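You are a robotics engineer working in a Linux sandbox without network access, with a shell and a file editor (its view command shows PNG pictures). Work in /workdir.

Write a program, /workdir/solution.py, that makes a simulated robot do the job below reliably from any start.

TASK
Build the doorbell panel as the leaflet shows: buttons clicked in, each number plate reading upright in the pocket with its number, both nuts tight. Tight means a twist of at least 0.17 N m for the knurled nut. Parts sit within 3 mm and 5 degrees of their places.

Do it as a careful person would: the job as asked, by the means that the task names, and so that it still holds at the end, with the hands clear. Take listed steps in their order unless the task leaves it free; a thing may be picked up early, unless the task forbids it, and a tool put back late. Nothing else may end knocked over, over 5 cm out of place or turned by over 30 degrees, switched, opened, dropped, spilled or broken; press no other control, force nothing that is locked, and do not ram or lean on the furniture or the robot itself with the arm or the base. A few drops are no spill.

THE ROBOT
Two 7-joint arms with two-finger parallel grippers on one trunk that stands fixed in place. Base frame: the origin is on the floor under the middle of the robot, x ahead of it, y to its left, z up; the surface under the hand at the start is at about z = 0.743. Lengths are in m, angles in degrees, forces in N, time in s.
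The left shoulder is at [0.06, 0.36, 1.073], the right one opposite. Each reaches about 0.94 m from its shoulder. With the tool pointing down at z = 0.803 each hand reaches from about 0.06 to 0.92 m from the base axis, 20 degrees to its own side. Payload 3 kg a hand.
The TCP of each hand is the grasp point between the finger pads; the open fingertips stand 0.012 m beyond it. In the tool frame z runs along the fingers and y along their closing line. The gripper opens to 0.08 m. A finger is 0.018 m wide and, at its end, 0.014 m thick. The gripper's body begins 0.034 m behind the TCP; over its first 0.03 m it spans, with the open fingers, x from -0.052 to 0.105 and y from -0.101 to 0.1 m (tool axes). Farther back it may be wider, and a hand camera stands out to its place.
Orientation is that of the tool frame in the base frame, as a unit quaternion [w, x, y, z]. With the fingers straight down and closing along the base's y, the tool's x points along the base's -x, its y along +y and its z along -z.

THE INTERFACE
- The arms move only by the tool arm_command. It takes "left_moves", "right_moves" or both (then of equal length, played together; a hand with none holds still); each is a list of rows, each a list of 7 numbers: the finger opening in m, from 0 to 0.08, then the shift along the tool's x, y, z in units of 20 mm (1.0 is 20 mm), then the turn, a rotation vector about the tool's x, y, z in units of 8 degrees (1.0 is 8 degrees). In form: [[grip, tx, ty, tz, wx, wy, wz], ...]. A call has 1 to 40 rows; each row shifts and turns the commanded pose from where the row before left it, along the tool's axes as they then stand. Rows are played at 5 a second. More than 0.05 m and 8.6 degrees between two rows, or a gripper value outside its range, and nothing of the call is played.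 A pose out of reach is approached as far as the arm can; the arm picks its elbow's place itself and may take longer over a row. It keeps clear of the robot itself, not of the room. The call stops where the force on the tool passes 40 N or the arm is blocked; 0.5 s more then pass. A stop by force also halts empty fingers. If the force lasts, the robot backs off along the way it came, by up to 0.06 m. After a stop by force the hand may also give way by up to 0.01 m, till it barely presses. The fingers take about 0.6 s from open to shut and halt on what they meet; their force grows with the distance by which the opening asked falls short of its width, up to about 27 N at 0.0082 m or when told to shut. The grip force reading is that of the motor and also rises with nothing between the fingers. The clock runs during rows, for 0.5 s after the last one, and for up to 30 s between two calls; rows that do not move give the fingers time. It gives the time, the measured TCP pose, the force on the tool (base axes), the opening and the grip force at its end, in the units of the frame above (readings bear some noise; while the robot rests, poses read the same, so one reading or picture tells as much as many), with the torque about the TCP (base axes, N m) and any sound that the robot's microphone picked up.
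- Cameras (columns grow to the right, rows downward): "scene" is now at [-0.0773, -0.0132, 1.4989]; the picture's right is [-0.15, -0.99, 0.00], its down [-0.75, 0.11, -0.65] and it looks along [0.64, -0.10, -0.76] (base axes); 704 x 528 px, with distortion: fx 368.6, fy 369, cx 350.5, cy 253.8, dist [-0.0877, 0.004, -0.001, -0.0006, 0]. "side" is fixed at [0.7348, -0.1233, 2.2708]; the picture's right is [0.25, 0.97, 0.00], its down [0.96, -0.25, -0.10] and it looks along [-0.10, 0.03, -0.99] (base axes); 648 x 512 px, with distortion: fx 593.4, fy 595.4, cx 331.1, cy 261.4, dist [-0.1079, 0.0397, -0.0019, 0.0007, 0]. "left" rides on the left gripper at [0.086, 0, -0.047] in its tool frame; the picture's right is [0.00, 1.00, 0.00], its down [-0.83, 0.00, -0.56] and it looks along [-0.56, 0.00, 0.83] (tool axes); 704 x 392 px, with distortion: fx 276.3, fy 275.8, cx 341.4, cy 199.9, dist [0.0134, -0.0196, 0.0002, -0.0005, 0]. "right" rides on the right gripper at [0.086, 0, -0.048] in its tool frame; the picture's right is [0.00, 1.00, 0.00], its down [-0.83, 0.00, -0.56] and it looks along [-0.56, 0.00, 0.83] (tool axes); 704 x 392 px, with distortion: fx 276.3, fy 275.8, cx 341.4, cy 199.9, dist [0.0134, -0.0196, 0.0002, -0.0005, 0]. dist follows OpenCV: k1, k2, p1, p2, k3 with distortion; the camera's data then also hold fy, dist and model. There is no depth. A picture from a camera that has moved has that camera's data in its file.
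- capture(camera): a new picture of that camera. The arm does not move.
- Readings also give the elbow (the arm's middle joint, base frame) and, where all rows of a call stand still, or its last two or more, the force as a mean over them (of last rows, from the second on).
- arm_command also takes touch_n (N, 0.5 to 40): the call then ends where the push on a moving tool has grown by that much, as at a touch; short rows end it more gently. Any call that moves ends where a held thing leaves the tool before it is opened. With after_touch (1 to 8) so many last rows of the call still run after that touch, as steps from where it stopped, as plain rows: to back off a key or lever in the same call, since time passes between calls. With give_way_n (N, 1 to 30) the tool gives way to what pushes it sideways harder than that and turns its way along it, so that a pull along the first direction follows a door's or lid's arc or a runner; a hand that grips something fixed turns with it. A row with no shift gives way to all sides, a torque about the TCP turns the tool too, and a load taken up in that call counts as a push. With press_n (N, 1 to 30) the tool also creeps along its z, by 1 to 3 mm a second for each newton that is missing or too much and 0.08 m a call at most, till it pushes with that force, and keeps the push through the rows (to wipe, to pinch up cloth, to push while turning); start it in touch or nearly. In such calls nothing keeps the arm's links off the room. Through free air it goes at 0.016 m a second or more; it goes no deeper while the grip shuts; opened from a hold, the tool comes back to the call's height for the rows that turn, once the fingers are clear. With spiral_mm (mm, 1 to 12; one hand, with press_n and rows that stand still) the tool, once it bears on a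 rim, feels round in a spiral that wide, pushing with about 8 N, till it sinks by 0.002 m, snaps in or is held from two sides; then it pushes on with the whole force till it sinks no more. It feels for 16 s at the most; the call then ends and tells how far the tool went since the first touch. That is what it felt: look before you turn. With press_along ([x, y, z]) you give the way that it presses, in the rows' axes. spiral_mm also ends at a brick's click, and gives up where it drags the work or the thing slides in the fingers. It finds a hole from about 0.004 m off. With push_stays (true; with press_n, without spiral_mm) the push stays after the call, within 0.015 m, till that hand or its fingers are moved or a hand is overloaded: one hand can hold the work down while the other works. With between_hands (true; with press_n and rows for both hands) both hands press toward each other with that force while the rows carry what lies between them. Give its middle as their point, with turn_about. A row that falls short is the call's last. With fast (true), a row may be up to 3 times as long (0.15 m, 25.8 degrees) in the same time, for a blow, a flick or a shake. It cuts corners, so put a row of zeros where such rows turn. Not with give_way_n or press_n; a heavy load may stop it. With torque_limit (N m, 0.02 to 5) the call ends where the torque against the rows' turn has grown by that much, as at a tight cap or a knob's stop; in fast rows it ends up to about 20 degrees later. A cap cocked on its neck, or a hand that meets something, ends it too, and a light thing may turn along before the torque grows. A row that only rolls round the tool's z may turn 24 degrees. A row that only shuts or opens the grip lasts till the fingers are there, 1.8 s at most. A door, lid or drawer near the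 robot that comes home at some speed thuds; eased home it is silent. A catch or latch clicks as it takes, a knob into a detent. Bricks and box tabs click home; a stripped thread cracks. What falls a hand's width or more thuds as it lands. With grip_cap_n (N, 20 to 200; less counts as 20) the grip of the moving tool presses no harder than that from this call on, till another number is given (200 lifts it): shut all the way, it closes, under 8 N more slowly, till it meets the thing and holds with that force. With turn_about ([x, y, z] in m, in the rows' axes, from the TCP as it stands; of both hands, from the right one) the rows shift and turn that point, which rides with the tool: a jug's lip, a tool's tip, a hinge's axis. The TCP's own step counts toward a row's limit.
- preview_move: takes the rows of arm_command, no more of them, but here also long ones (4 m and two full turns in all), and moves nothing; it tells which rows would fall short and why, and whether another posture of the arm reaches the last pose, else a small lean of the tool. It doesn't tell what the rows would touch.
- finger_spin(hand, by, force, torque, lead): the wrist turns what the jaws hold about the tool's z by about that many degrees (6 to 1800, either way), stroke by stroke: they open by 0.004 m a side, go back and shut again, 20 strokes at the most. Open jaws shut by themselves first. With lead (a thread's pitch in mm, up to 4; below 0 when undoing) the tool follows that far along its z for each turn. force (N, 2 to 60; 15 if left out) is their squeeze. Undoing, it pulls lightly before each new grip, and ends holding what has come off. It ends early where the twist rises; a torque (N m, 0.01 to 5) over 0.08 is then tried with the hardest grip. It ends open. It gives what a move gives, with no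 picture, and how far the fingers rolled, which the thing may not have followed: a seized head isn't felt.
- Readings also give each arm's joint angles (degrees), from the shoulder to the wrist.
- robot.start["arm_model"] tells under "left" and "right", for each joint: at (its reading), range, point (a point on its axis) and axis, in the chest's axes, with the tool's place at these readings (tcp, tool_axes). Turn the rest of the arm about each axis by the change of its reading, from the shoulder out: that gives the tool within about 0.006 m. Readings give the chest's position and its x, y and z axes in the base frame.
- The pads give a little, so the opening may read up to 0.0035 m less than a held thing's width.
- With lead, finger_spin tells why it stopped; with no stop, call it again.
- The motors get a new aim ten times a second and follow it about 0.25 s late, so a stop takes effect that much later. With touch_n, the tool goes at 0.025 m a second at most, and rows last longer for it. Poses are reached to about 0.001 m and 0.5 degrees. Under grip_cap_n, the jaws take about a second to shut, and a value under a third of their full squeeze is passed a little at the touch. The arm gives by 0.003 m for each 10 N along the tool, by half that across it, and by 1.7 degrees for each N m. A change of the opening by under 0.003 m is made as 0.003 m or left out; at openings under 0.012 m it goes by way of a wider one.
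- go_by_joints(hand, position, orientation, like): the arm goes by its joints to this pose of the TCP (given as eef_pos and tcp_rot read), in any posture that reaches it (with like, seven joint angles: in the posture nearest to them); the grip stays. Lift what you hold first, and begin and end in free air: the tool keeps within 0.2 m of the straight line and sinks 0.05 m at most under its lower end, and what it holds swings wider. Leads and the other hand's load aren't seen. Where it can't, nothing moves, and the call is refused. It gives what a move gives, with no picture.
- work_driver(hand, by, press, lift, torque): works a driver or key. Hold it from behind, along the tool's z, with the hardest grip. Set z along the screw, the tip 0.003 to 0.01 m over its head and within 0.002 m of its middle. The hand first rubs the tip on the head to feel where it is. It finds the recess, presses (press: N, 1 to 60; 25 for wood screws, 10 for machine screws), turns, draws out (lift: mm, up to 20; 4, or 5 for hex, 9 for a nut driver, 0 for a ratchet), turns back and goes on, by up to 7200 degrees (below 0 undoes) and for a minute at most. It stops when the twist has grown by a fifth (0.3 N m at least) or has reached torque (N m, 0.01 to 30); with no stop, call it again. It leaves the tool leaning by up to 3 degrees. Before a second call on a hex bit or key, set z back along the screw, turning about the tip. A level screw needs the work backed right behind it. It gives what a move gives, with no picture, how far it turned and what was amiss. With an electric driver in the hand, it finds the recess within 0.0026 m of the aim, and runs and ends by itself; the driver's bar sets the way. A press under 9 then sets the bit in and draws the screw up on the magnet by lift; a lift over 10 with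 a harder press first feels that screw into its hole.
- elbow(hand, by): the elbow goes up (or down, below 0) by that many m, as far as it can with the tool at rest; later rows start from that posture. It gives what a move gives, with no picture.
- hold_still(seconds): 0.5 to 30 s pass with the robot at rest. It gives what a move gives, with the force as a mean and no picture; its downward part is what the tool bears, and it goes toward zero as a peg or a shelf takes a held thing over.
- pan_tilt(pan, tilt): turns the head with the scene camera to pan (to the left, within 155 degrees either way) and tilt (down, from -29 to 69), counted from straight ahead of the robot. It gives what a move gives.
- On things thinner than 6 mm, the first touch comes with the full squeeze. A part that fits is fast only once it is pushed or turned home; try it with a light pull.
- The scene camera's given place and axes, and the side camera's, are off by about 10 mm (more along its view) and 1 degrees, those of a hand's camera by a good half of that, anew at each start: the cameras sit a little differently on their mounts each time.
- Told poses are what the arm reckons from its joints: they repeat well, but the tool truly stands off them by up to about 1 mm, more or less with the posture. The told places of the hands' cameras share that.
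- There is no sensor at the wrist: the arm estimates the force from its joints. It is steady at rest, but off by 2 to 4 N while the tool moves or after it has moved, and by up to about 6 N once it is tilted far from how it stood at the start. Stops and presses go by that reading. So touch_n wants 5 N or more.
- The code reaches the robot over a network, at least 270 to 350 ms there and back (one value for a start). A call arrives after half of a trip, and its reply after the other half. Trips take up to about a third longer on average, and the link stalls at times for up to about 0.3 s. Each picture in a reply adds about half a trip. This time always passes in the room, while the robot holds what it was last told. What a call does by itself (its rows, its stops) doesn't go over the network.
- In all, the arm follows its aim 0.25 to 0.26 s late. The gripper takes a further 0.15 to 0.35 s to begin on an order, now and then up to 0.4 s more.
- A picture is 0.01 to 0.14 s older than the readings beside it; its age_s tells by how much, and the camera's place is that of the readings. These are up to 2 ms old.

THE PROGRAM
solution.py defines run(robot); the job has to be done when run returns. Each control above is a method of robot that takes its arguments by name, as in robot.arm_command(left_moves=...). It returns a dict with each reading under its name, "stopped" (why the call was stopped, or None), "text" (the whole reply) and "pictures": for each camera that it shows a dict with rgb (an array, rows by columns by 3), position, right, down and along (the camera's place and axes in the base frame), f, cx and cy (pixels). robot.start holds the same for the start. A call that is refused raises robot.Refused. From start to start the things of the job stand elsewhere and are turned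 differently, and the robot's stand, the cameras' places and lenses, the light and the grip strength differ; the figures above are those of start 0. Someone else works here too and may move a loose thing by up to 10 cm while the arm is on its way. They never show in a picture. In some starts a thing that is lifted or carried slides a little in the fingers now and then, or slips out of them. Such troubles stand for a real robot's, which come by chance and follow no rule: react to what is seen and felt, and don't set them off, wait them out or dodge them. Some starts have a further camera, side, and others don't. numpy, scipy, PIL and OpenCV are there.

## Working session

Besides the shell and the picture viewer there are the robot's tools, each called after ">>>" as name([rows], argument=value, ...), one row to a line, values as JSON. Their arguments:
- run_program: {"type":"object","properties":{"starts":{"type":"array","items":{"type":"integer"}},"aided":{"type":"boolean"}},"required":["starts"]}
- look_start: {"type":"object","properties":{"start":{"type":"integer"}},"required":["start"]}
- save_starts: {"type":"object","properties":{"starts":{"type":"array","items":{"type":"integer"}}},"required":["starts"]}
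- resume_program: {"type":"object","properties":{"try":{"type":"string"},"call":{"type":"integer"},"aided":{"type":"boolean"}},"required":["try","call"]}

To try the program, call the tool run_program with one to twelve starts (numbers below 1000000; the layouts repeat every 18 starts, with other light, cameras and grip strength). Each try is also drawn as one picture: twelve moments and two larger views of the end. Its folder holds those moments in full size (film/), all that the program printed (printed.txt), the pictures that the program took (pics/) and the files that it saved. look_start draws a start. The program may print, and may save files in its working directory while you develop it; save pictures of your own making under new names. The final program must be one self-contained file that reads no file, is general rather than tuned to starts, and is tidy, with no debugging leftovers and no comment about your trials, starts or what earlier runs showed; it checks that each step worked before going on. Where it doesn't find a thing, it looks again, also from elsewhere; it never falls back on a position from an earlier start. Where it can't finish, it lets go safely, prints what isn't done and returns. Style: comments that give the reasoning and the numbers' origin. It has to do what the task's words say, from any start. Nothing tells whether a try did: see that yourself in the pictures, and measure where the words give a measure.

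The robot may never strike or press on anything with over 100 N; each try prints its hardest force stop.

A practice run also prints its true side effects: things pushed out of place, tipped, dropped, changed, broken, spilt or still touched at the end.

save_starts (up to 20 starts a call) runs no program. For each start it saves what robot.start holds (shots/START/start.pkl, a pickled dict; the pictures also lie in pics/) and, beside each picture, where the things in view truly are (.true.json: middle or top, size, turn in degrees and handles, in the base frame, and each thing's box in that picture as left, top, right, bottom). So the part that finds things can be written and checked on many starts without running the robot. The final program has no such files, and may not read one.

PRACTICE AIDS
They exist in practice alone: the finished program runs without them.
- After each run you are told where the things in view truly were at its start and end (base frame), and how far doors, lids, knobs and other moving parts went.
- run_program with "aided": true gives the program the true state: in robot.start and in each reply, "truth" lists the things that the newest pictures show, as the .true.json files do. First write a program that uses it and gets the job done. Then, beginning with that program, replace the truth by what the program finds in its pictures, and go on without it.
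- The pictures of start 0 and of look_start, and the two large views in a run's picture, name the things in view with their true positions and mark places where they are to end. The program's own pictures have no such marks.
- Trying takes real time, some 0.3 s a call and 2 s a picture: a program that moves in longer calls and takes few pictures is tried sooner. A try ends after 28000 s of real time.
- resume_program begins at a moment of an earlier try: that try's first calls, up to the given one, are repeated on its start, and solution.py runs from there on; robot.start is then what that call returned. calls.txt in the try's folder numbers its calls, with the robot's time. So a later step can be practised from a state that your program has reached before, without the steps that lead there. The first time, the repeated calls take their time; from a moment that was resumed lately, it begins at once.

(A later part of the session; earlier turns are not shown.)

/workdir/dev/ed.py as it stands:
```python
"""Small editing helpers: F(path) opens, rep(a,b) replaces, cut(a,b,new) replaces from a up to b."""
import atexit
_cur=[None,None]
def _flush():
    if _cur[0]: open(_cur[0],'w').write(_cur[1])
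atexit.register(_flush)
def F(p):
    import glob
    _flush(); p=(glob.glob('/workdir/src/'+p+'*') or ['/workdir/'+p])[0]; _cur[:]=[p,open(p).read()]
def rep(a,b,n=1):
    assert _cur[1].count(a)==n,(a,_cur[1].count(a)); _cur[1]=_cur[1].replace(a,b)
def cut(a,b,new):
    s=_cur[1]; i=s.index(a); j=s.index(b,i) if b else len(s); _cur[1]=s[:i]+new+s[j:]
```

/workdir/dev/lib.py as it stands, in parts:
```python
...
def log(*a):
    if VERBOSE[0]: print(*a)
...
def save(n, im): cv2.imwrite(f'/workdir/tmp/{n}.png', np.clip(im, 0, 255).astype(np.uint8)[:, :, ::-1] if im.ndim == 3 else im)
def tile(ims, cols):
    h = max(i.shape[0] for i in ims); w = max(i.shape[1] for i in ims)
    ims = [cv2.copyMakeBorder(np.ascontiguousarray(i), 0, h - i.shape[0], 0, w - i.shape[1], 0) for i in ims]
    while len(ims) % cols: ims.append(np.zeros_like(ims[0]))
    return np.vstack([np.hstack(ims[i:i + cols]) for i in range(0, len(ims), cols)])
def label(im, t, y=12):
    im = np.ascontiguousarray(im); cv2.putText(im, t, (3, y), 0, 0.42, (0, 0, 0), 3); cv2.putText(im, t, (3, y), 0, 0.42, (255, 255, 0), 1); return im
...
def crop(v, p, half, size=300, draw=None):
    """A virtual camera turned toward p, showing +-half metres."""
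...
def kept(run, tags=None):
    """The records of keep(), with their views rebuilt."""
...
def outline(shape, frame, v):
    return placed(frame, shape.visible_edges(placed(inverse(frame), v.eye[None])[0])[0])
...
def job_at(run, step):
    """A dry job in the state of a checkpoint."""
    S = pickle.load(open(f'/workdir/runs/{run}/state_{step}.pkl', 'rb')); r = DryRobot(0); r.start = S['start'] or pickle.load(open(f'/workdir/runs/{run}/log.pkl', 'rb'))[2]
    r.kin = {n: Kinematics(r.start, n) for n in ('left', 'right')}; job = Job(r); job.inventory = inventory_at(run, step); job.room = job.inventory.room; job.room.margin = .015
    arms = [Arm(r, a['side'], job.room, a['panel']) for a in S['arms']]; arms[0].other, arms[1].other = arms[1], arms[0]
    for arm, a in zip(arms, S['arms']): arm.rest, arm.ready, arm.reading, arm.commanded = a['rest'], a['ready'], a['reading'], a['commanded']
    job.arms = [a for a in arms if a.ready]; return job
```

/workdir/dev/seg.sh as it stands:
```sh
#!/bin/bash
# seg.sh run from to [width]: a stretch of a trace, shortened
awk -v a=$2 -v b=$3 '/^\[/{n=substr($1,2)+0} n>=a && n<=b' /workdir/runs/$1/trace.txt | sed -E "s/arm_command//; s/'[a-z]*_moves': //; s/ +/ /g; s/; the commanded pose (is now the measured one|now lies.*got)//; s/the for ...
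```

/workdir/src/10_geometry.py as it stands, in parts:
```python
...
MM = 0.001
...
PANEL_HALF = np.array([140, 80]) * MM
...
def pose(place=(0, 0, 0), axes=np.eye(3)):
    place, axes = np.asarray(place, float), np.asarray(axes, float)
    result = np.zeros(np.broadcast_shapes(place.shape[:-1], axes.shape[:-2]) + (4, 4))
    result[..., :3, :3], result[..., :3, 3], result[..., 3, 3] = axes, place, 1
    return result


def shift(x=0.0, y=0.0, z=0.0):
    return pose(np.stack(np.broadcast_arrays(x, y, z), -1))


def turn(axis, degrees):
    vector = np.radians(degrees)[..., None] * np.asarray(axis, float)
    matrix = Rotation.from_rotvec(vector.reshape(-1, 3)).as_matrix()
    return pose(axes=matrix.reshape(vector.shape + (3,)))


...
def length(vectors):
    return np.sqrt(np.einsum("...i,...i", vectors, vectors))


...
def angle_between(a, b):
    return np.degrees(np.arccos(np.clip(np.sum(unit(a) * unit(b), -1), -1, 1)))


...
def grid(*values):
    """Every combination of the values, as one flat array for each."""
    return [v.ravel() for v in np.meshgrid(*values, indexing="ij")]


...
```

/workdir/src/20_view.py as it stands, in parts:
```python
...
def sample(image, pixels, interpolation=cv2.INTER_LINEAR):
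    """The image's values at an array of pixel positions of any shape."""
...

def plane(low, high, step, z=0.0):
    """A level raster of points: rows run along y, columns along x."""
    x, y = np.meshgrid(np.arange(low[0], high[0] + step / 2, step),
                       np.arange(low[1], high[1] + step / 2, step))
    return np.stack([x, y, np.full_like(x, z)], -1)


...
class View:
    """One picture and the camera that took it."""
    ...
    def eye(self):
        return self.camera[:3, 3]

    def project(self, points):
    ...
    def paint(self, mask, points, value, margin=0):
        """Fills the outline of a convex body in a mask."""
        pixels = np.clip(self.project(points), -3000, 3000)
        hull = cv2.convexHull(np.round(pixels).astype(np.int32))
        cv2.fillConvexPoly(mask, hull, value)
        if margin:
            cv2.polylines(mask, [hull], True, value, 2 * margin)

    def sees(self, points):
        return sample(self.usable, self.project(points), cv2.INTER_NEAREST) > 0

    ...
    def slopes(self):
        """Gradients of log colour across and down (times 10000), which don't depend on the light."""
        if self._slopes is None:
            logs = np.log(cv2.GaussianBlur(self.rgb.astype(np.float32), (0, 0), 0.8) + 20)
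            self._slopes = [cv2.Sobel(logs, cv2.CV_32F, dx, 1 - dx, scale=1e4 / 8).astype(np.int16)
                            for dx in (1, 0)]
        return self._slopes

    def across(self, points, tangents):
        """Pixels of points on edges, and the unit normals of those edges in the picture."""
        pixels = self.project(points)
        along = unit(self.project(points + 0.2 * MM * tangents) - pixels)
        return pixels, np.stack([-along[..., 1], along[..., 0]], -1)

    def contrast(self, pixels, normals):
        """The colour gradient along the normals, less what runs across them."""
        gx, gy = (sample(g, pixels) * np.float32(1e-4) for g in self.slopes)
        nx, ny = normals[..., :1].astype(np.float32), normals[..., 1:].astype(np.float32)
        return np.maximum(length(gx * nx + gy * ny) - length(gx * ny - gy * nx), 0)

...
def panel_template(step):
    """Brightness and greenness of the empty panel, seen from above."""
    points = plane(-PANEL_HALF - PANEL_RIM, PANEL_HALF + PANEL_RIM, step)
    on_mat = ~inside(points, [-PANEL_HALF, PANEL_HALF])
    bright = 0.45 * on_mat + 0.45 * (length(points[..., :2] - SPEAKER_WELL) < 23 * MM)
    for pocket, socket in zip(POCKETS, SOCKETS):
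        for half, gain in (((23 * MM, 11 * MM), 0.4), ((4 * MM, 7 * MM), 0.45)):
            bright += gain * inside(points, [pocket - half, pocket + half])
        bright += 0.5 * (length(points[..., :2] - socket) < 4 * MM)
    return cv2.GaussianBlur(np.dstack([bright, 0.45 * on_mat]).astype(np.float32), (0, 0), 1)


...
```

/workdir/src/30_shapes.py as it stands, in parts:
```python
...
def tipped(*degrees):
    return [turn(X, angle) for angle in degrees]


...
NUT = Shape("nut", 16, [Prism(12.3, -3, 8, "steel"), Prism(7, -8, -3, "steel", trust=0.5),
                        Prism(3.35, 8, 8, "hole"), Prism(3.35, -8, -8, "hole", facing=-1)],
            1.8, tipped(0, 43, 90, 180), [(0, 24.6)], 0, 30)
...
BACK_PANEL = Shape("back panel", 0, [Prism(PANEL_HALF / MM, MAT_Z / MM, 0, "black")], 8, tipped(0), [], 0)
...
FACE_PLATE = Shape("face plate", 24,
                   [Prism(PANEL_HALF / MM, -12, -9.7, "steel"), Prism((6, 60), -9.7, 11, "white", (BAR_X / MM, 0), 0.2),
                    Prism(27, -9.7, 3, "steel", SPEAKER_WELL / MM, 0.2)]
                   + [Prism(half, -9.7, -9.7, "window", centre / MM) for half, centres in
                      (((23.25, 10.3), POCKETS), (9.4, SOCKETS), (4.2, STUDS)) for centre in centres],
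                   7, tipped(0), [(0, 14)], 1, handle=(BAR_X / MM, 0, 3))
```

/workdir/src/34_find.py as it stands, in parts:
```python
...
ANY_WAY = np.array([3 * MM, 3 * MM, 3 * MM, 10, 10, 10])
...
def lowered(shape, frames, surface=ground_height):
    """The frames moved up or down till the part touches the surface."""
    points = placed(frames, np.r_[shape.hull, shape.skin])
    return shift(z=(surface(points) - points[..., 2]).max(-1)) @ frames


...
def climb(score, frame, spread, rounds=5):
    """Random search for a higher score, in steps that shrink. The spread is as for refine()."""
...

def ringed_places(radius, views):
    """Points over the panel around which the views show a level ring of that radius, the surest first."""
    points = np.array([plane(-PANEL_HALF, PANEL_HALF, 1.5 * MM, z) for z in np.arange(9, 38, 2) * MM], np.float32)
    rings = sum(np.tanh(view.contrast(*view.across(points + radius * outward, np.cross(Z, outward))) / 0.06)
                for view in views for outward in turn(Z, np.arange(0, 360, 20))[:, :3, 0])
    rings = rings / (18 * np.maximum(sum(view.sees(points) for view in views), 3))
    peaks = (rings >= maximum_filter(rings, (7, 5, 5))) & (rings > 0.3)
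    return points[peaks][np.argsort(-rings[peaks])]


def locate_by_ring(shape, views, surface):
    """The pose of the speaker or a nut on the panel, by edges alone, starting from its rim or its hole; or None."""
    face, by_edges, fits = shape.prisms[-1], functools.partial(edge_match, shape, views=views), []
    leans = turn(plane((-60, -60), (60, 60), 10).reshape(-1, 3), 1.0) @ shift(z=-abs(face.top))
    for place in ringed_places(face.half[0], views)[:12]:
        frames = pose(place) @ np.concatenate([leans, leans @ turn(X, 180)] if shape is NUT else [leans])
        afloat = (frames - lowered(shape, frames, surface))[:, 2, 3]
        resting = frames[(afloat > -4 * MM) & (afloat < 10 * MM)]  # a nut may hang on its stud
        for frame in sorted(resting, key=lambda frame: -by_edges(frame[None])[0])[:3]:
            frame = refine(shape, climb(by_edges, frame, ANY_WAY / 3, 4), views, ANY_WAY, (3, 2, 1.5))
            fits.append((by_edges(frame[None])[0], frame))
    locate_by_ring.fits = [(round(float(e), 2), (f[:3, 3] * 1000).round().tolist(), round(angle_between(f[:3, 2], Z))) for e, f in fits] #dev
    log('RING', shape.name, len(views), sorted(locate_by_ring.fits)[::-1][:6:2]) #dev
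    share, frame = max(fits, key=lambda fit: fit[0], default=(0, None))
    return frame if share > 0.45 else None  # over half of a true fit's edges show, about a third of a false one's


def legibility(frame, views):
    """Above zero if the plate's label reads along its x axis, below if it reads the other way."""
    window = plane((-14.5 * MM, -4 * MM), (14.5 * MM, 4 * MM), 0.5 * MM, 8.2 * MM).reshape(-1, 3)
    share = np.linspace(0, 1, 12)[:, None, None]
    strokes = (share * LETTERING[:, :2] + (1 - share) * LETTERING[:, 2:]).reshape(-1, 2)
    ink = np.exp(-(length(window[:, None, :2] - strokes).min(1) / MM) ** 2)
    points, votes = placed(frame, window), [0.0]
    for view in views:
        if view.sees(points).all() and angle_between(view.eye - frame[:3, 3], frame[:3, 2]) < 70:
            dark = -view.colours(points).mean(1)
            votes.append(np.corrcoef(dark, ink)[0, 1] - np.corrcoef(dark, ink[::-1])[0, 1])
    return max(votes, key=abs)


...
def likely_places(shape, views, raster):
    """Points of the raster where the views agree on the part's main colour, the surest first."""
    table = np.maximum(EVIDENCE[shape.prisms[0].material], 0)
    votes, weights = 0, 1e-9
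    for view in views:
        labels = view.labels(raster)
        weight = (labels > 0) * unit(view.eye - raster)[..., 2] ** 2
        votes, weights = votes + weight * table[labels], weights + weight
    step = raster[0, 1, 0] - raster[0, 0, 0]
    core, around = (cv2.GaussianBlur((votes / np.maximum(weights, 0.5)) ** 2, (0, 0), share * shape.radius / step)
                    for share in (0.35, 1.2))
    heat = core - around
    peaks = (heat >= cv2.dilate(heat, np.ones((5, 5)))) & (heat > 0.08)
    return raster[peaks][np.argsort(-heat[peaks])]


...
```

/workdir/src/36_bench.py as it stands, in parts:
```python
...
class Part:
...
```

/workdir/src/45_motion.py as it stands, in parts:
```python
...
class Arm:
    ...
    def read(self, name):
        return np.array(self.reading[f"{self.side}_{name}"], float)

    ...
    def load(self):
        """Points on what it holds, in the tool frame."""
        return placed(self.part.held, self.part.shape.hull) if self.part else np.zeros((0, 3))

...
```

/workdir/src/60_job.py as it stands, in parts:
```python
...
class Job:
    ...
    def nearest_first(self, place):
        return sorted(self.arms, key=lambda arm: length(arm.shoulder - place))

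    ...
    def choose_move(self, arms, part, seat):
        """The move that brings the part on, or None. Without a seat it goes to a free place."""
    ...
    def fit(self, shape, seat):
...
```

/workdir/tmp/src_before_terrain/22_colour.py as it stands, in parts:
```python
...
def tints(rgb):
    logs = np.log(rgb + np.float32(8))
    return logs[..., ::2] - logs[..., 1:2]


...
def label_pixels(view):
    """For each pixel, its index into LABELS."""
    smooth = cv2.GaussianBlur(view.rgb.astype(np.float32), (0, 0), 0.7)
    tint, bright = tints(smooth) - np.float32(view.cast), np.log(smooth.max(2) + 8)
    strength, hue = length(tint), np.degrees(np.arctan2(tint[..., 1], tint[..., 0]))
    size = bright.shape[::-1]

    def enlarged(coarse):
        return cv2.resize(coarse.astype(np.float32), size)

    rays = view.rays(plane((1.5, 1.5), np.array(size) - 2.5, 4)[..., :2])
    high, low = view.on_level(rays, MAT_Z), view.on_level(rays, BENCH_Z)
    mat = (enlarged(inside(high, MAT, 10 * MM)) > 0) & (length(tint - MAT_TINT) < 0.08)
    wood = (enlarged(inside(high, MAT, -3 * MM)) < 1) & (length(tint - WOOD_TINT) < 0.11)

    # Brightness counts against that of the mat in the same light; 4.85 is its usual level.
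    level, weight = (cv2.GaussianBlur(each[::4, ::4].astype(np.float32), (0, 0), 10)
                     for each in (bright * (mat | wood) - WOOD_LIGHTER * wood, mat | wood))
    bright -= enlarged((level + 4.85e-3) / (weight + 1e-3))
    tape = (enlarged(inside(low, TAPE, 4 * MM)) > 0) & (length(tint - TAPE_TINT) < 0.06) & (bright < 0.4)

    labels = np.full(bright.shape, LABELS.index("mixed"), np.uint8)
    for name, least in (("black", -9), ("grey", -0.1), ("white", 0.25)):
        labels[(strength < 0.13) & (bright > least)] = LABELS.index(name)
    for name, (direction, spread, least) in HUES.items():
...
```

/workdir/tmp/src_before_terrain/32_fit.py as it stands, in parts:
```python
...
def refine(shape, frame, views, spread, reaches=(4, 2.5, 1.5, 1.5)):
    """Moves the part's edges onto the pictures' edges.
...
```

```bash
cd /workdir && Q=1 bash dev/seg.sh 033_start220 596 620 330; echo; bash dev/seg.sh 033_start219 466 492 200
```

```text
[596 1236s] inspect nut 3 [ 127.1 -191.7 -22.1] tilt 180 q 0.78 [(1.03, 0), (0.9, 43), (1.25, 180), (0.84, 43), (0.8, 43), (1.18, 180)]
[597 1242s] {19} [0.4167, -0.0243, 0.8404] F [0.5, 0.4, -0.1] gap 0.0799 0.1 q [79, 21, -29, 135, 16, 24, 35] | 
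[598 1242s] inspect nut 4 [ 127.1 -191.7 -22. ] tilt 180 q 0.77 [(1.23, 180), (1.06, 0), (0.86, 43), (0.9, 43), (0.88, 43), (1.17, 180)]
[598 1242s] PLAN nut left ('stage', -90, 43, np.float64(0.0386))
[599 1249s] {24} [0.4037, -0.0444, 0.7806] F [-0.2, 1.1, 2.0] gap 0.0389 0.0 q [70, 46, -15, 98, -10, 76, -25] | 
[600 1249s] last look edge 0.81 colour 0.85
[601 1252s] {5, 'touch_n': 8} [0.4019, -0.0258, 0.7603] F [0.6, 0.8, 0.0] gap 0.0389 0.1 q [69, 46, -15, 101, -11, 72, -25] | 
[601 1252s] at grasp [-0.0511 -0.4617 0.5839] 8
[602 1253s] {1} [0.4019, -0.0258, 0.7603] F [0.8, 0.6, 0.0] gap 0.0241 31.8 q [69, 46, -15, 101, -11, 72, -25] | 
[603 1255s] {4} [0.4025, -0.025, 0.7792] F [0.3, 0.8, 1.1] gap 0.0 25.0 q [70, 43, -16, 103, -11, 73, -25] | {'stopped in row 4': 'the held thing left the tool'}
[603 1255s] TROUBLE the nut slipped out of the fingers
[604 1257s] {5} [0.4023, -0.0247, 0.809] F [-0.1, 0.7, 1.2] gap 0.0 25.3 q [70, 40, -16, 104, -12, 75, -25] | 
[605 1259s] {17} [0.4023, -0.025, 0.8236] F [-0.4, 2.0, -1.1] gap 0.0799 0.0 q [70, 38, -16, 104, -12, 76, -26] | {'left hand out of reach, approached as far as the arm can': 'row 2 (row 2: the arm would meet the other arm; short by 0.009 m and 0.0 degrees)'}
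[606 1260s] {17} [0.4024, -0.0251, 0.8235] F [-0.3, 1.9, -1.1] gap 0.0799 0.0 q [70, 38, -16, 104, -12, 76, -26] | {'left hand out of reach, approached as far as the arm can': 'row 2 (row 2: the arm would meet the other arm; short by 0.009 m and 0.0 degrees)'}
[607 1261s] {17} [0.4024, -0.0251, 0.8235] F [-0.4, 2.0, -1.1] gap 0.0799 0.0 q [70, 38, -16, 104, -12, 76, -26] | {'left hand out of reach, approached as far as the arm can': 'row 2 (row 2: the arm would meet the other arm; short by 0.009 m and 0.0 degrees)'}
[607 1261s] look_at the left arm didn't get there: it fell short
[608 1263s] {22} [0.4024, -0.0251, 0.8235] F [-0.4, 2.1, -1.0] gap 0.0799 0.0 q [70, 38, -16, 104, -12, 76, -26] | {'left hand out of reach, approached as far as the arm can': 'row 2 (row 2: the arm would meet the other arm; short by 0.009 m and 0.0 degrees)'}
[609 1264s] {22} [0.4024, -0.0251, 0.8235] F [-0.5, 2.0, -1.0] gap 0.0799 0.1 q [70, 38, -16, 104, -12, 76, -26] | {'left hand out of reach, approached as far as the arm can': 'row 2 (row 2: the arm would meet the other arm; short by 0.009 m and 0.0 degrees)'}
[610 1265s] {22} [0.4024, -0.0251, 0.8235] F [-0.5, 2.0, -1.0] gap 0.0799 0.1 q [70, 38, -16, 104, -12, 76, -26] | {'left hand out of reach, approached as far as the arm can': 'row 2 (row 2: the arm would meet the other arm; short by 0.009 m and 0.0 degrees)'}
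[610 1265s] look_at the left arm didn't get there: it fell short
[611 1266s] {17} [0.4024, -0.0251, 0.8235] F [-0.5, 2.1, -0.9] gap 0.0799 0.1 q [70, 38, -16, 104, -12, 76, -26] | {'left hand out of reach, approached as far as the arm can': 'row 2 (row 2: the arm would meet the other arm; short by 0.009 m and 0.0 degrees)'}
[612 1268s] {17} [0.4024, -0.0251, 0.8235] F [-0.5, 2.0, -1.1] gap 0.0799 0.1 q [70, 38, -16, 104, -12, 76, -26] | {'left hand out of reach, approached as far as the arm can': 'row 2 (row 2: the arm would meet the other arm; short by 0.009 m and 0.0 degrees)'}
[613 1269s] {17} [0.4024, -0.0251, 0.8235] F [-0.5, 2.1, -0.9] gap 0.0799 0.0 q [70, 38, -16, 104, -12, 76, -26] | {'left hand out of reach, approached as far as the arm can': 'row 2 (row 2: the arm would meet the other arm; short by 0.009 m and 0.0 degrees)'}
[613 1269s] look_at the left arm didn't get there: it fell short
[614 1270s] {17} [0.4024, -0.0251, 0.8235] F [-0.4, 2.0, -0.9] gap 0.0799 0.0 q [70, 38, -16, 104, -12, 76, -26] | {'left hand out of reach, approached as far as the arm can': 'row 2 (row 2: the arm would meet the other arm; short by 0.009 m and 0.0 degrees)'}
[615 1272s] {17} [0.4024, -0.0251, 0.8235] F [-0.5, 2.0, -1.1] gap 0.0799 0.1 q [70, 38, -16, 104, -12, 76, -26] | {'left hand out of reach, approached as far as the arm can': 'row 2 (row 2: the arm would meet the other arm; short by 0.009 m and 0.0 degrees)'}
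[616 1273s] {17} [0.4024, -0.0251, 0.8235] F [-0.4, 2.1, -1.0] gap 0.0799 0.0 q [70, 38, -16, 104, -12, 76, -26] | {'left hand out of reach, approached as far as the arm can': 'row 2 (row 2: the arm would meet the other arm; short by 0.009 m and 0.0 degrees)'}
[616 1273s] look_at the left arm didn't get there: it fell short
[617 1274s] {22} [0.4024, -0.0251, 0.8235] F [-0.4, 2.1, -1.0] gap 0.0799 0.1 q [70, 38, -16, 104, -12, 76, -26] | {'left hand out of reach, approached as far as the arm can': 'row 2 (row 2: the arm would meet the other arm; short by 0.009 m and 0.0 degrees)'}
[618 1276s] {22} [0.4024, -0.0251, 0.8235] F [-0.4, 2.1, -0.9] gap 0.0799 0.1 q [70, 38, -16, 104, -12, 76, -26] | {'left hand out of reach, approached as far as the arm can': 'row 2 (row 2: the arm would meet the other arm; short by 0.009 m and 0.0 degrees)'}
[619 1277s] {22} [0.4024, -0.0251, 0.8235] F [-0.4, 2.1, -1.0] gap 0.0799 0.2 q [70, 38, -16, 104, -12, 76, -26] | {'left hand out of reach, approached as far as the arm can': 'row 2 (row 2: the arm would meet the other arm; short by 0.009 m and 0.0 degrees)'}
[619 1277s] look_at the left arm didn't get there: it fell short
[620 1278s] {17} [0.4024, -0.0251, 0.8235] F [-0.3, 2.2, -0.9] gap 0.0799 0.1 q [70, 38, -16, 104, -12, 76, -26] | {'left hand out of reach, approached as far as the arm can': 'row 2 (row 2: the arm would meet the other arm; short by 0.009 m and 0.0 degrees)'}

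[466 1017s] {3} [0.6727, -0.1517, 0.8003] F [-0.9, -1.9, 2.2] gap 0.0149 27.7  | 
[467 1020s] {10, 'touch_n': 10} [0.6742, -0.1526, 0.7883] F [0.8, -3.5, 9.2] gap 0.0149 28.0  | 
[467 1020s] inserted button short 2.2 [0.3498 1.5031]
[468 1022s] {1} [0.6741, -0.1525, 0.7884] F [-0.7, -2.4, 1.4] gap 0.0199 0.1  | 
[469 1024s] {5} [0.6717, -0.1514, 0.7986] F [-2.3, -1.5, 0.3] gap 0.0199 0.1  | 
[470 1025s] {1} [0.6716, -0.1515, 0.7985] F [-2.3, -1.6, 0.2] gap 0.0 21.9  | 
[471 1027s] {3} [0.6723, -0.1521, 0.803] F [-1.4, -1.3, 1.4] gap 0.0 21.4  | 
[472 1029s] {8, 'touch_n': 6} [0.6733, -0.1527, 0.7969] F [-0.3, -1.8, 2.2] gap 0.0 22.2  | {'stopped in row 7': "touch"}
[472 1029s] top 6 [0.5841 0.6796 2.929 ] None
[473 1031s] {6, 'touch_n': 10} [0.6736, -0.1526, 0.7968] F [-0.5, -2.6, 1.4] gap 0.0 21.8  | {'stopped in row 5': "touch"}
[473 1031s] top 10 [0.3761 0.9672 2.8555] None
[474 1033s] {7, 'touch_n': 15} [0.6744, -0.1532, 0.7966] F [-0.5, -1.4, 2.4] gap 0.0 21.8  | {'stopped in row 7': "touch"}
[474 1033s] top 15 [0.9411 1.8917 2.5919] None
[475 1036s] {8, 'touch_n': 24} [0.6746, -0.1539, 0.7961] F [-6.8, 3.3, 23.3] gap 0.0 22.0  | 
[475 1036s] top 24 [1.6888 2.302 1.9798] None
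[476 1038s] {9, 'touch_n': 32} [0.6755, -0.1549, 0.7973] F [-0.8, -1.5, 2.4] gap 0.0 0.0  | {'stopped in row 8': 'the force on the tool passed its limit at 46 N (the readings are from after the stop)'
[476 1038s] top 32 [2.6218 3.4021 3.1067] None
[477 1040s] {4} [0.675, -0.154, 0.8154] F [-0.3, -2.3, 0.2] gap 0.0 0.1  | 
[478 1042s] {5} [0.6727, -0.1524, 0.8077] F [-0.1, -1.4, 1.6] gap 0.02 0.0  | 
[479 1044s] {5, 'touch_n': 10} [0.6729, -0.152, 0.7832] F [-1.2, -1.6, 1.4] gap 0.02 0.1  | 
[480 1046s] {1} [0.6728, -0.152, 0.7831] F [-1.1, -1.7, 1.3] gap 0.0149 27.9  | 
[481 1048s] {4, 'touch_n': 6} [0.6729, -0.1521, 0.7982] F [-1.2, -1.7, 0.6] gap 0.0149 28.2  | 
[481 1048s] TROUBLE the button doesn't sit in its place
[481 1048s] set down [ 0.02 -0.145 -0.0081] heading -40 tilt 6
[482 1051s] {12} [0.5498, -0.1111, 0.7753] F [-0.4, -2.9, 1.1] gap 0.0149 27.6  | 
[483 1053s] {4, 'touch_n': 8} [0.5495, -0.1105, 0.7611] F [-0.4, -1.7, 1.7] gap 0.0149 27.9  | 
[485 1055s] {1} [0.5497, -0.1103, 0.7613] F [-1.1, -1.9, 1.6] gap 0.0289 0.0  | 
[486 1057s] {5} [0.5498, -0.1102, 0.7898] F [-0.6, -0.7, -0.3] gap 0.0289 0.0  | 
[487 1060s] {10} [0.6781, -0.1305, 0.9396] F [-0.5, -1.9, -0.9] gap 0.08 0.0  | 
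[489 1062s] {4} [0.6983, -0.1325, 0.8771] F [-1.5, -1.8, 0.3] gap 0.08 0.0  | 
[490 1062s] PANEL [ 0.0936 1.319 -0.1056 -0.0002 0.0005 0.0097]
[491 1068s] {8} [0.5689, -0.1496, 0.8305] F [-2.8, -0.5, 2.9] gap 0.08 0.0  | 
```

```bash
cd /workdir && cat > tmp/v.py <<'E'
exec(open('/workdir/dev/lib.py').read())
out={}; ims=[]
for s in (218,219,221,222,223,224,225):
    R=kept('033_start%d'%s,['ring'])
    for r in R:
        if r['shape'] is NUT and r['n'] in (724,808,887,1002,682,863,947,688,769,944,669,833):
            out[s,r['n']]=[v.__dict__ for v in r['views']]
            if (s,r['n']) in ((219,1002),(221,682),(222,947),(224,944)):
                ims+=[label(r['views'][k].rgb[:300,100:620].copy(),'%d %d'%(s,k)) for k in (1,4,8)]
    del R
pickle.dump(out,open('/workdir/tmp/nutviews2.pkl','wb'))
save('a',tile(ims,3))
E
python3 tmp/v.py
```

```text
(no output)
```

View /workdir/tmp/a.png

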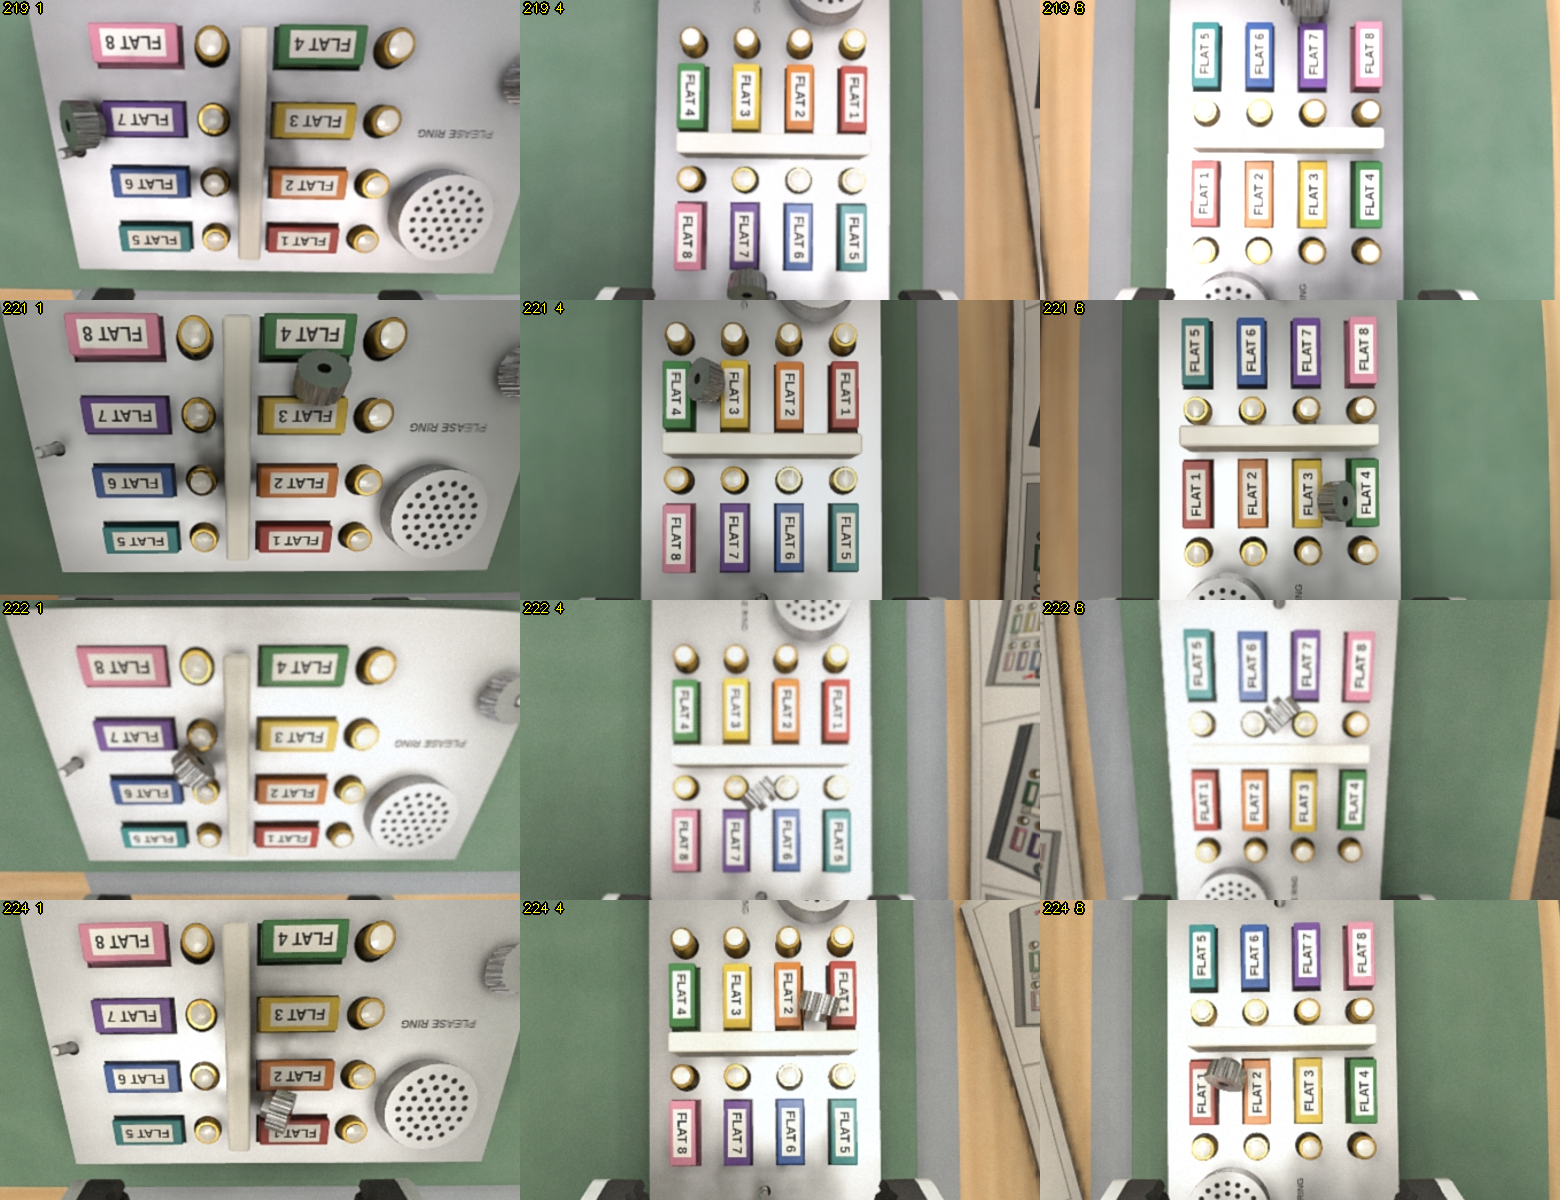

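```bash
cd /workdir && cat > tmp/dark.py <<'E'
exec(open('/workdir/dev/lib.py').read())
def mk(d):
    v=View.__new__(View); v.__dict__.update(d); return v
D=pickle.load(open('/workdir/tmp/nutviews2.pkl','rb'))
def dark_places(radius, views):
    points = plane(-PANEL_HALF, PANEL_HALF, 1.5 * MM, 16 * MM)
    darkness = 0
    for view in views:
        size = radius * view.focal[0] / view.eye[2]
        bright = np.log(view.rgb.max(2) + np.float32(20))
        plain = np.float32(length(tints(cv2.GaussianBlur(view.rgb, (0, 0), 1)) - view.cast) < 0.2)
        plate = np.zeros_like(view.usable); view.paint(plate, FACE_PLATE.hull+12*MM*Z, 1); plain*=plate
        level = cv2.GaussianBlur(bright * plain, (0, 0), 1.5*size) / (cv2.GaussianBlur(plain, (0, 0), 1.5*size) + 1e-3)
        dark = cv2.GaussianBlur(np.clip((level - bright) / 0.25, -1, 1) * plain, (0, 0), 0.45 * size)
        darkness = darkness + sample(dark, view.project(points)) * view.sees(points)
    darkness = darkness / np.maximum(sum(view.sees(points) for view in views), 3)
    peaks = (darkness >= maximum_filter(darkness, 9))
    o=np.argsort(-darkness[peaks])
    return points[peaks][o], darkness[peaks][o], darkness
if __name__=='__main__':
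  for k,vs in D.items():
    P,S,d=dark_places(.0123,[mk(x) for x in vs])
    print(k,' '.join('%.2f%s'%(c,(q[:2]*1000).round().astype(int).tolist()) for q,c in zip(P[:6],S)))
E
python3 tmp/dark.py
```

```text
(218, 724) 0.64[85, -59] 0.48[-102, -33] 0.34[124, 1] 0.26[-59, 21] 0.18[13, 6] 0.18[13, -3]
(218, 808) 0.35[-101, -38] 0.32[123, 0] 0.31[-113, -5] 0.28[-59, 19] 0.23[15, 6] 0.15[16, -21]
(219, 887) 0.51[-105, -11] 0.32[-68, 12] 0.19[-111, -39] 0.19[16, -56] 0.18[123, 0] 0.09[-105, -80]
(219, 1002) 0.75[114, -11] 0.54[-101, -36] 0.28[-65, 18] 0.18[13, -36] 0.16[37, -11] 0.13[40, -39]
(221, 682) 0.73[-14, -32] 0.43[-101, -38] 0.33[123, 1] 0.29[-60, 19] 0.14[15, -26] 0.10[15, -42]
(222, 863) 0.47[-102, -39] 0.38[58, 36] 0.33[-60, 18] 0.29[123, 0] 0.22[15, -42] 0.22[15, -29]
(222, 947) 0.55[-102, -41] 0.37[58, -8] 0.34[-59, 21] 0.28[126, 0] 0.11[123, -78] 0.10[15, -44]
(223, 688) 0.39[-102, -38] 0.37[-68, -15] 0.30[124, 1] 0.25[15, -39] 0.12[-57, 24] 0.10[16, 18]
(224, 769) 0.31[102, -54] 0.30[-59, 22] 0.30[123, 1] 0.28[-113, -38] 0.23[15, -41] 0.21[15, -29]
(224, 944) 0.54[7, 36] 0.46[-102, -38] 0.31[123, 1] 0.30[-59, 22] 0.24[15, -41] 0.22[15, -29]
(225, 669) 0.24[-66, 13] 0.23[123, 0] 0.18[15, 9] 0.17[-32, -21] 0.15[-111, -38] 0.14[15, -44]
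(225, 833) 0.31[-105, -35] 0.29[-119, 28] 0.23[-59, 21] 0.22[121, 0] 0.17[15, 7] 0.15[15, -44]
```

```bash
cd /workdir && cat > tmp/e.py <<'E'
exec(open('/workdir/dev/ed.py').read())
F('34')
cut('def ringed_places(','def legibility','''def agreed_places(points, votes, views):
    """Those of the points at which the votes of the views that see them peak, the surest first."""
    share = votes / np.maximum(sum(view.sees(points) for view in views), 3)
    peaks = (share >= maximum_filter(share, 7)) & (share > 0.2)
    return points[peaks][np.argsort(-share[peaks])]


def ringed_places(radius, views):
    """Points over the panel around which the views show a level ring of that radius."""
    points = np.array([plane(-PANEL_HALF, PANEL_HALF, 1.5 * MM, z) for z in np.arange(9, 38, 2) * MM], np.float32)
    votes = sum(np.tanh(view.contrast(*view.across(points + radius * outward, np.cross(Z, outward))) / 0.06) / 18
                for view in views for outward in turn(Z, np.arange(18) * 20)[:, :3, 0])
    return agreed_places(points, votes, views)


def dull_places(radius, views):
    """Points over the face plate where the views show a patch of steel that is darker than the rest."""
    points, votes = plane(-PANEL_HALF, PANEL_HALF, 1.5 * MM, 16 * MM), 0
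    for view in views:
        size, bright = radius * view.focal[0] / view.eye[2], np.log(view.rgb.max(2) + np.float32(20))
        steel = np.zeros_like(bright)
        view.paint(steel, BACK_PANEL.hull * [1, 1, 0], 1)
        steel *= length(tints(blurred(view.rgb, 1)) - view.cast) < 0.2
        around = blurred(bright * steel, 1.5 * size) / (blurred(steel, 1.5 * size) + 1e-3)
        dullness = blurred(np.clip((around - bright) / 0.25, -1, 1) * steel, 0.45 * size)
        votes = votes + sample(dullness, view.project(points)) * view.sees(points)
    return agreed_places(points, votes, views)


def locate_on_panel(shape, views, surface):
    """The pose of the speaker or a nut on the panel, from its edges alone; or None."""
    face, by_edges = shape.prisms[-1], functools.partial(edge_match, shape, views=views)
    leans = plane((-90, -90), (90, 90), 15).reshape(-1, 3)
    leans = turn(leans[length(leans) <= 90], 1.0)
    ends = np.array(tipped(0, 180) if shape is NUT else tipped(0))[:, None]
    # The speaker's rim and a nut's hole show as rings. A nut on its side doesn't mirror the light.
    guesses = [(pose(place) @ leans @ shift(z=-abs(face.top)) @ ends).reshape(-1, 4, 4)
               for place in ringed_places(face.half[0], views)[:12]]
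    for place in dull_places(shape.radius, views)[:4] if shape is NUT else []:
        spots = pose(place) @ shift(*grid(*[np.arange(-4, 5, 2) * MM] * 3))
        guesses.append(np.array([spots[np.argmax(by_edges(spots @ way))] @ way for way in (leans @ ends).reshape(-1, 4, 4)]))
    fits = []
    for frames in guesses:
        afloat = (frames - lowered(shape, frames, surface))[:, 2, 3]
        resting = frames[(afloat > -5 * MM) & (afloat < 10 * MM)]  # a nut may hang on its stud
        for frame in sorted(resting, key=lambda frame: -by_edges(frame[None])[0])[:3]:
            frame = refine(shape, climb(by_edges, frame, ANY_WAY / 3, 4), views, ANY_WAY, (3, 2, 1.5))
            fits.append((by_edges(frame[None])[0], frame))
    locate_on_panel.fits = [(round(float(e), 2), (f[:3, 3] * 1000).round().tolist(), round(angle_between(f[:3, 2], Z))) for e, f in fits] #dev
    log('RING', shape.name, len(views), sorted(locate_on_panel.fits)[::-1][:6:2]) #dev
    share, frame = max(fits, key=lambda fit: fit[0], default=(0, None))
    return frame if share > 0.45 else None  # over half of a true fit's edges show, about a third of a false one's


''')
rep("(cv2.GaussianBlur((votes / np.maximum(weights, 0.5)) ** 2, (0, 0), share * shape.radius / step)","(blurred((votes / np.maximum(weights, 0.5)) ** 2, share * shape.radius / step)")
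F('20')
rep('''def plane(low''','''def blurred(image, pixels):
    return cv2.GaussianBlur(image.astype(np.float32), (0, 0), pixels)


def plane(low''')
rep("cv2.GaussianBlur(self.rgb.astype(np.float32), (0, 0), 0.8)","blurred(self.rgb, 0.8)")
rep("cv2.GaussianBlur(np.dstack([bright, 0.45 * on_mat]).astype(np.float32), (0, 0), 1)","blurred(np.dstack([bright, 0.45 * on_mat]), 1)")
F('22')
rep("cv2.GaussianBlur(view.rgb.astype(np.float32), (0, 0), 0.7)","blurred(view.rgb, 0.7)")
rep("cv2.GaussianBlur(each[::4, ::4].astype(np.float32), (0, 0), 10)","blurred(each[::4, ::4], 10)")
F('60'); rep('locate_by_ring','locate_on_panel')
E
python3 tmp/e.py; cat > tmp/dark2.py <<'E'
exec(open('/workdir/dev/lib.py').read())
def mk(d):
    v=View.__new__(View); v.__dict__.update(d); return v
D=pickle.load(open('/workdir/tmp/nutviews2.pkl','rb')); ims=[]; half=int(sys.argv[1]); res={}
for k,vs in list(D.items())[half::2]:
    views=[mk(x) for x in vs]; t=time.time(); step=18 if k in ((219,887),(224,769),(225,669)) else 19
    job=job_at('033_start%d'%k[0],step); inv=job.inventory; inv.loose=[]
    f=locate_on_panel(NUT,views,inv.surface); fits=sorted(locate_on_panel.fits,reverse=True); t=time.time()-t
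    false=[x for x in fits if length(np.array(x[1])-fits[0][1])>12]
    mv=None
    if f is not None:
        p=Part(NUT,f); inv.loose=[p]; mv=job.choose_move(job.nearest_first(p.place),p,None)
        ims+=[label(crop(views[i],f[:3,3],.03,200,[(outline(NUT,f,views[i]),(255,0,0))]),str(k)) for i in (1,4,8)]
    print(k,'%.0fs'%t,fits[:2],'| false',false[:1],mv and (mv.arm.side,round(mv.cost,1)),flush=True)
save('a%d'%half,tile(ims,3))
E
(OMP_NUM_THREADS=1 python3 tmp/dark2.py 0 &  OMP_NUM_THREADS=1 python3 tmp/dark2.py 1; wait); python3 -c "
import cv2,numpy as np
a,b=[cv2.imread('/workdir/tmp/a%d.png'%i) for i in (0,1)]; h=max(len(a),len(b))
cv2.imwrite('/workdir/tmp/a.png',np.hstack([cv2.copyMakeBorder(x,0,h-len(x),0,0,0) for x in (a,b)]))"
```

```text
(218, 724) 25s [(0.72, [87.0, -67.0, 16.0], 151), (0.71, [87.0, -67.0, 16.0], 151)] | false [(0.25, [-63.0, 24.0, 19.0], 22)] ('right', np.float64(9.6))
(218, 808) 27s [(0.56, [-129.0, 2.0, 11.0], 1), (0.56, [-129.0, 2.0, 11.0], 1)] | false [(0.29, [-63.0, 26.0, 21.0], 31)] ('left', np.float64(0.7))
(219, 887) 19s [(0.68, [-120.0, -1.0, 11.0], 1), (0.67, [-120.0, -1.0, 11.0], 1)] | false [(0.34, [-110.0, -7.0, 16.0], 4)] ('left', np.float64(0.3))
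(219, 1002) 22s [(0.64, [115.0, -12.0, 14.0], 42), (0.5, [118.0, -12.0, 18.0], 138)] | false [(0.3, [-72.0, 22.0, 18.0], 20)] ('right', np.float64(1.5))
(221, 682) 25s [(0.73, [-13.0, -33.0, 14.0], 45), (0.73, [-13.0, -33.0, 14.0], 45)] | false [(0.27, [-57.0, 14.0, 20.0], 65)] ('left', np.float64(2.6))
(222, 863) 27s [(0.64, [62.0, 39.0, 10.0], 23), (0.64, [61.0, 39.0, 10.0], 23)] | false [(0.28, [-64.0, 20.0, 21.0], 21)] ('left', np.float64(6.2))
(222, 947) 25s [(0.38, [52.0, -3.0, 19.0], 115), (0.37, [51.0, -2.0, 16.0], 73)] | false [(0.27, [-66.0, 21.0, 20.0], 14)] None
(223, 688) 27s [(0.56, [-81.0, -12.0, 11.0], 1), (0.56, [-81.0, -12.0, 11.0], 1)] | false [(0.31, [9.0, -44.0, 19.0], 44)] ('right', np.float64(2.0))
(224, 769) 26s [(0.54, [106.0, -57.0, 18.0], 180), (0.54, [106.0, -57.0, 18.0], 179)] | false [(0.28, [-54.0, 22.0, 21.0], 66)] ('left', np.float64(10.9))
(224, 944) 27s [(0.65, [4.0, 37.0, 17.0], 71), (0.65, [4.0, 37.0, 17.0], 71)] | false [(0.37, [115.0, 70.0, 7.0], 62)] ('left', np.float64(3.9))
(225, 669) 10s [(0.75, [-36.0, -40.0, 12.0], 16), (0.74, [-36.0, -40.0, 13.0], 16)] | false [(0.38, [-87.0, -86.0, 6.0], 107)] ('left', np.float64(2.9))
(225, 833) 13s [(0.6, [-129.0, 40.0, 11.0], 1), (0.6, [-129.0, 40.0, 11.0], 1)] | false [] ('left', np.float64(1.1))
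```

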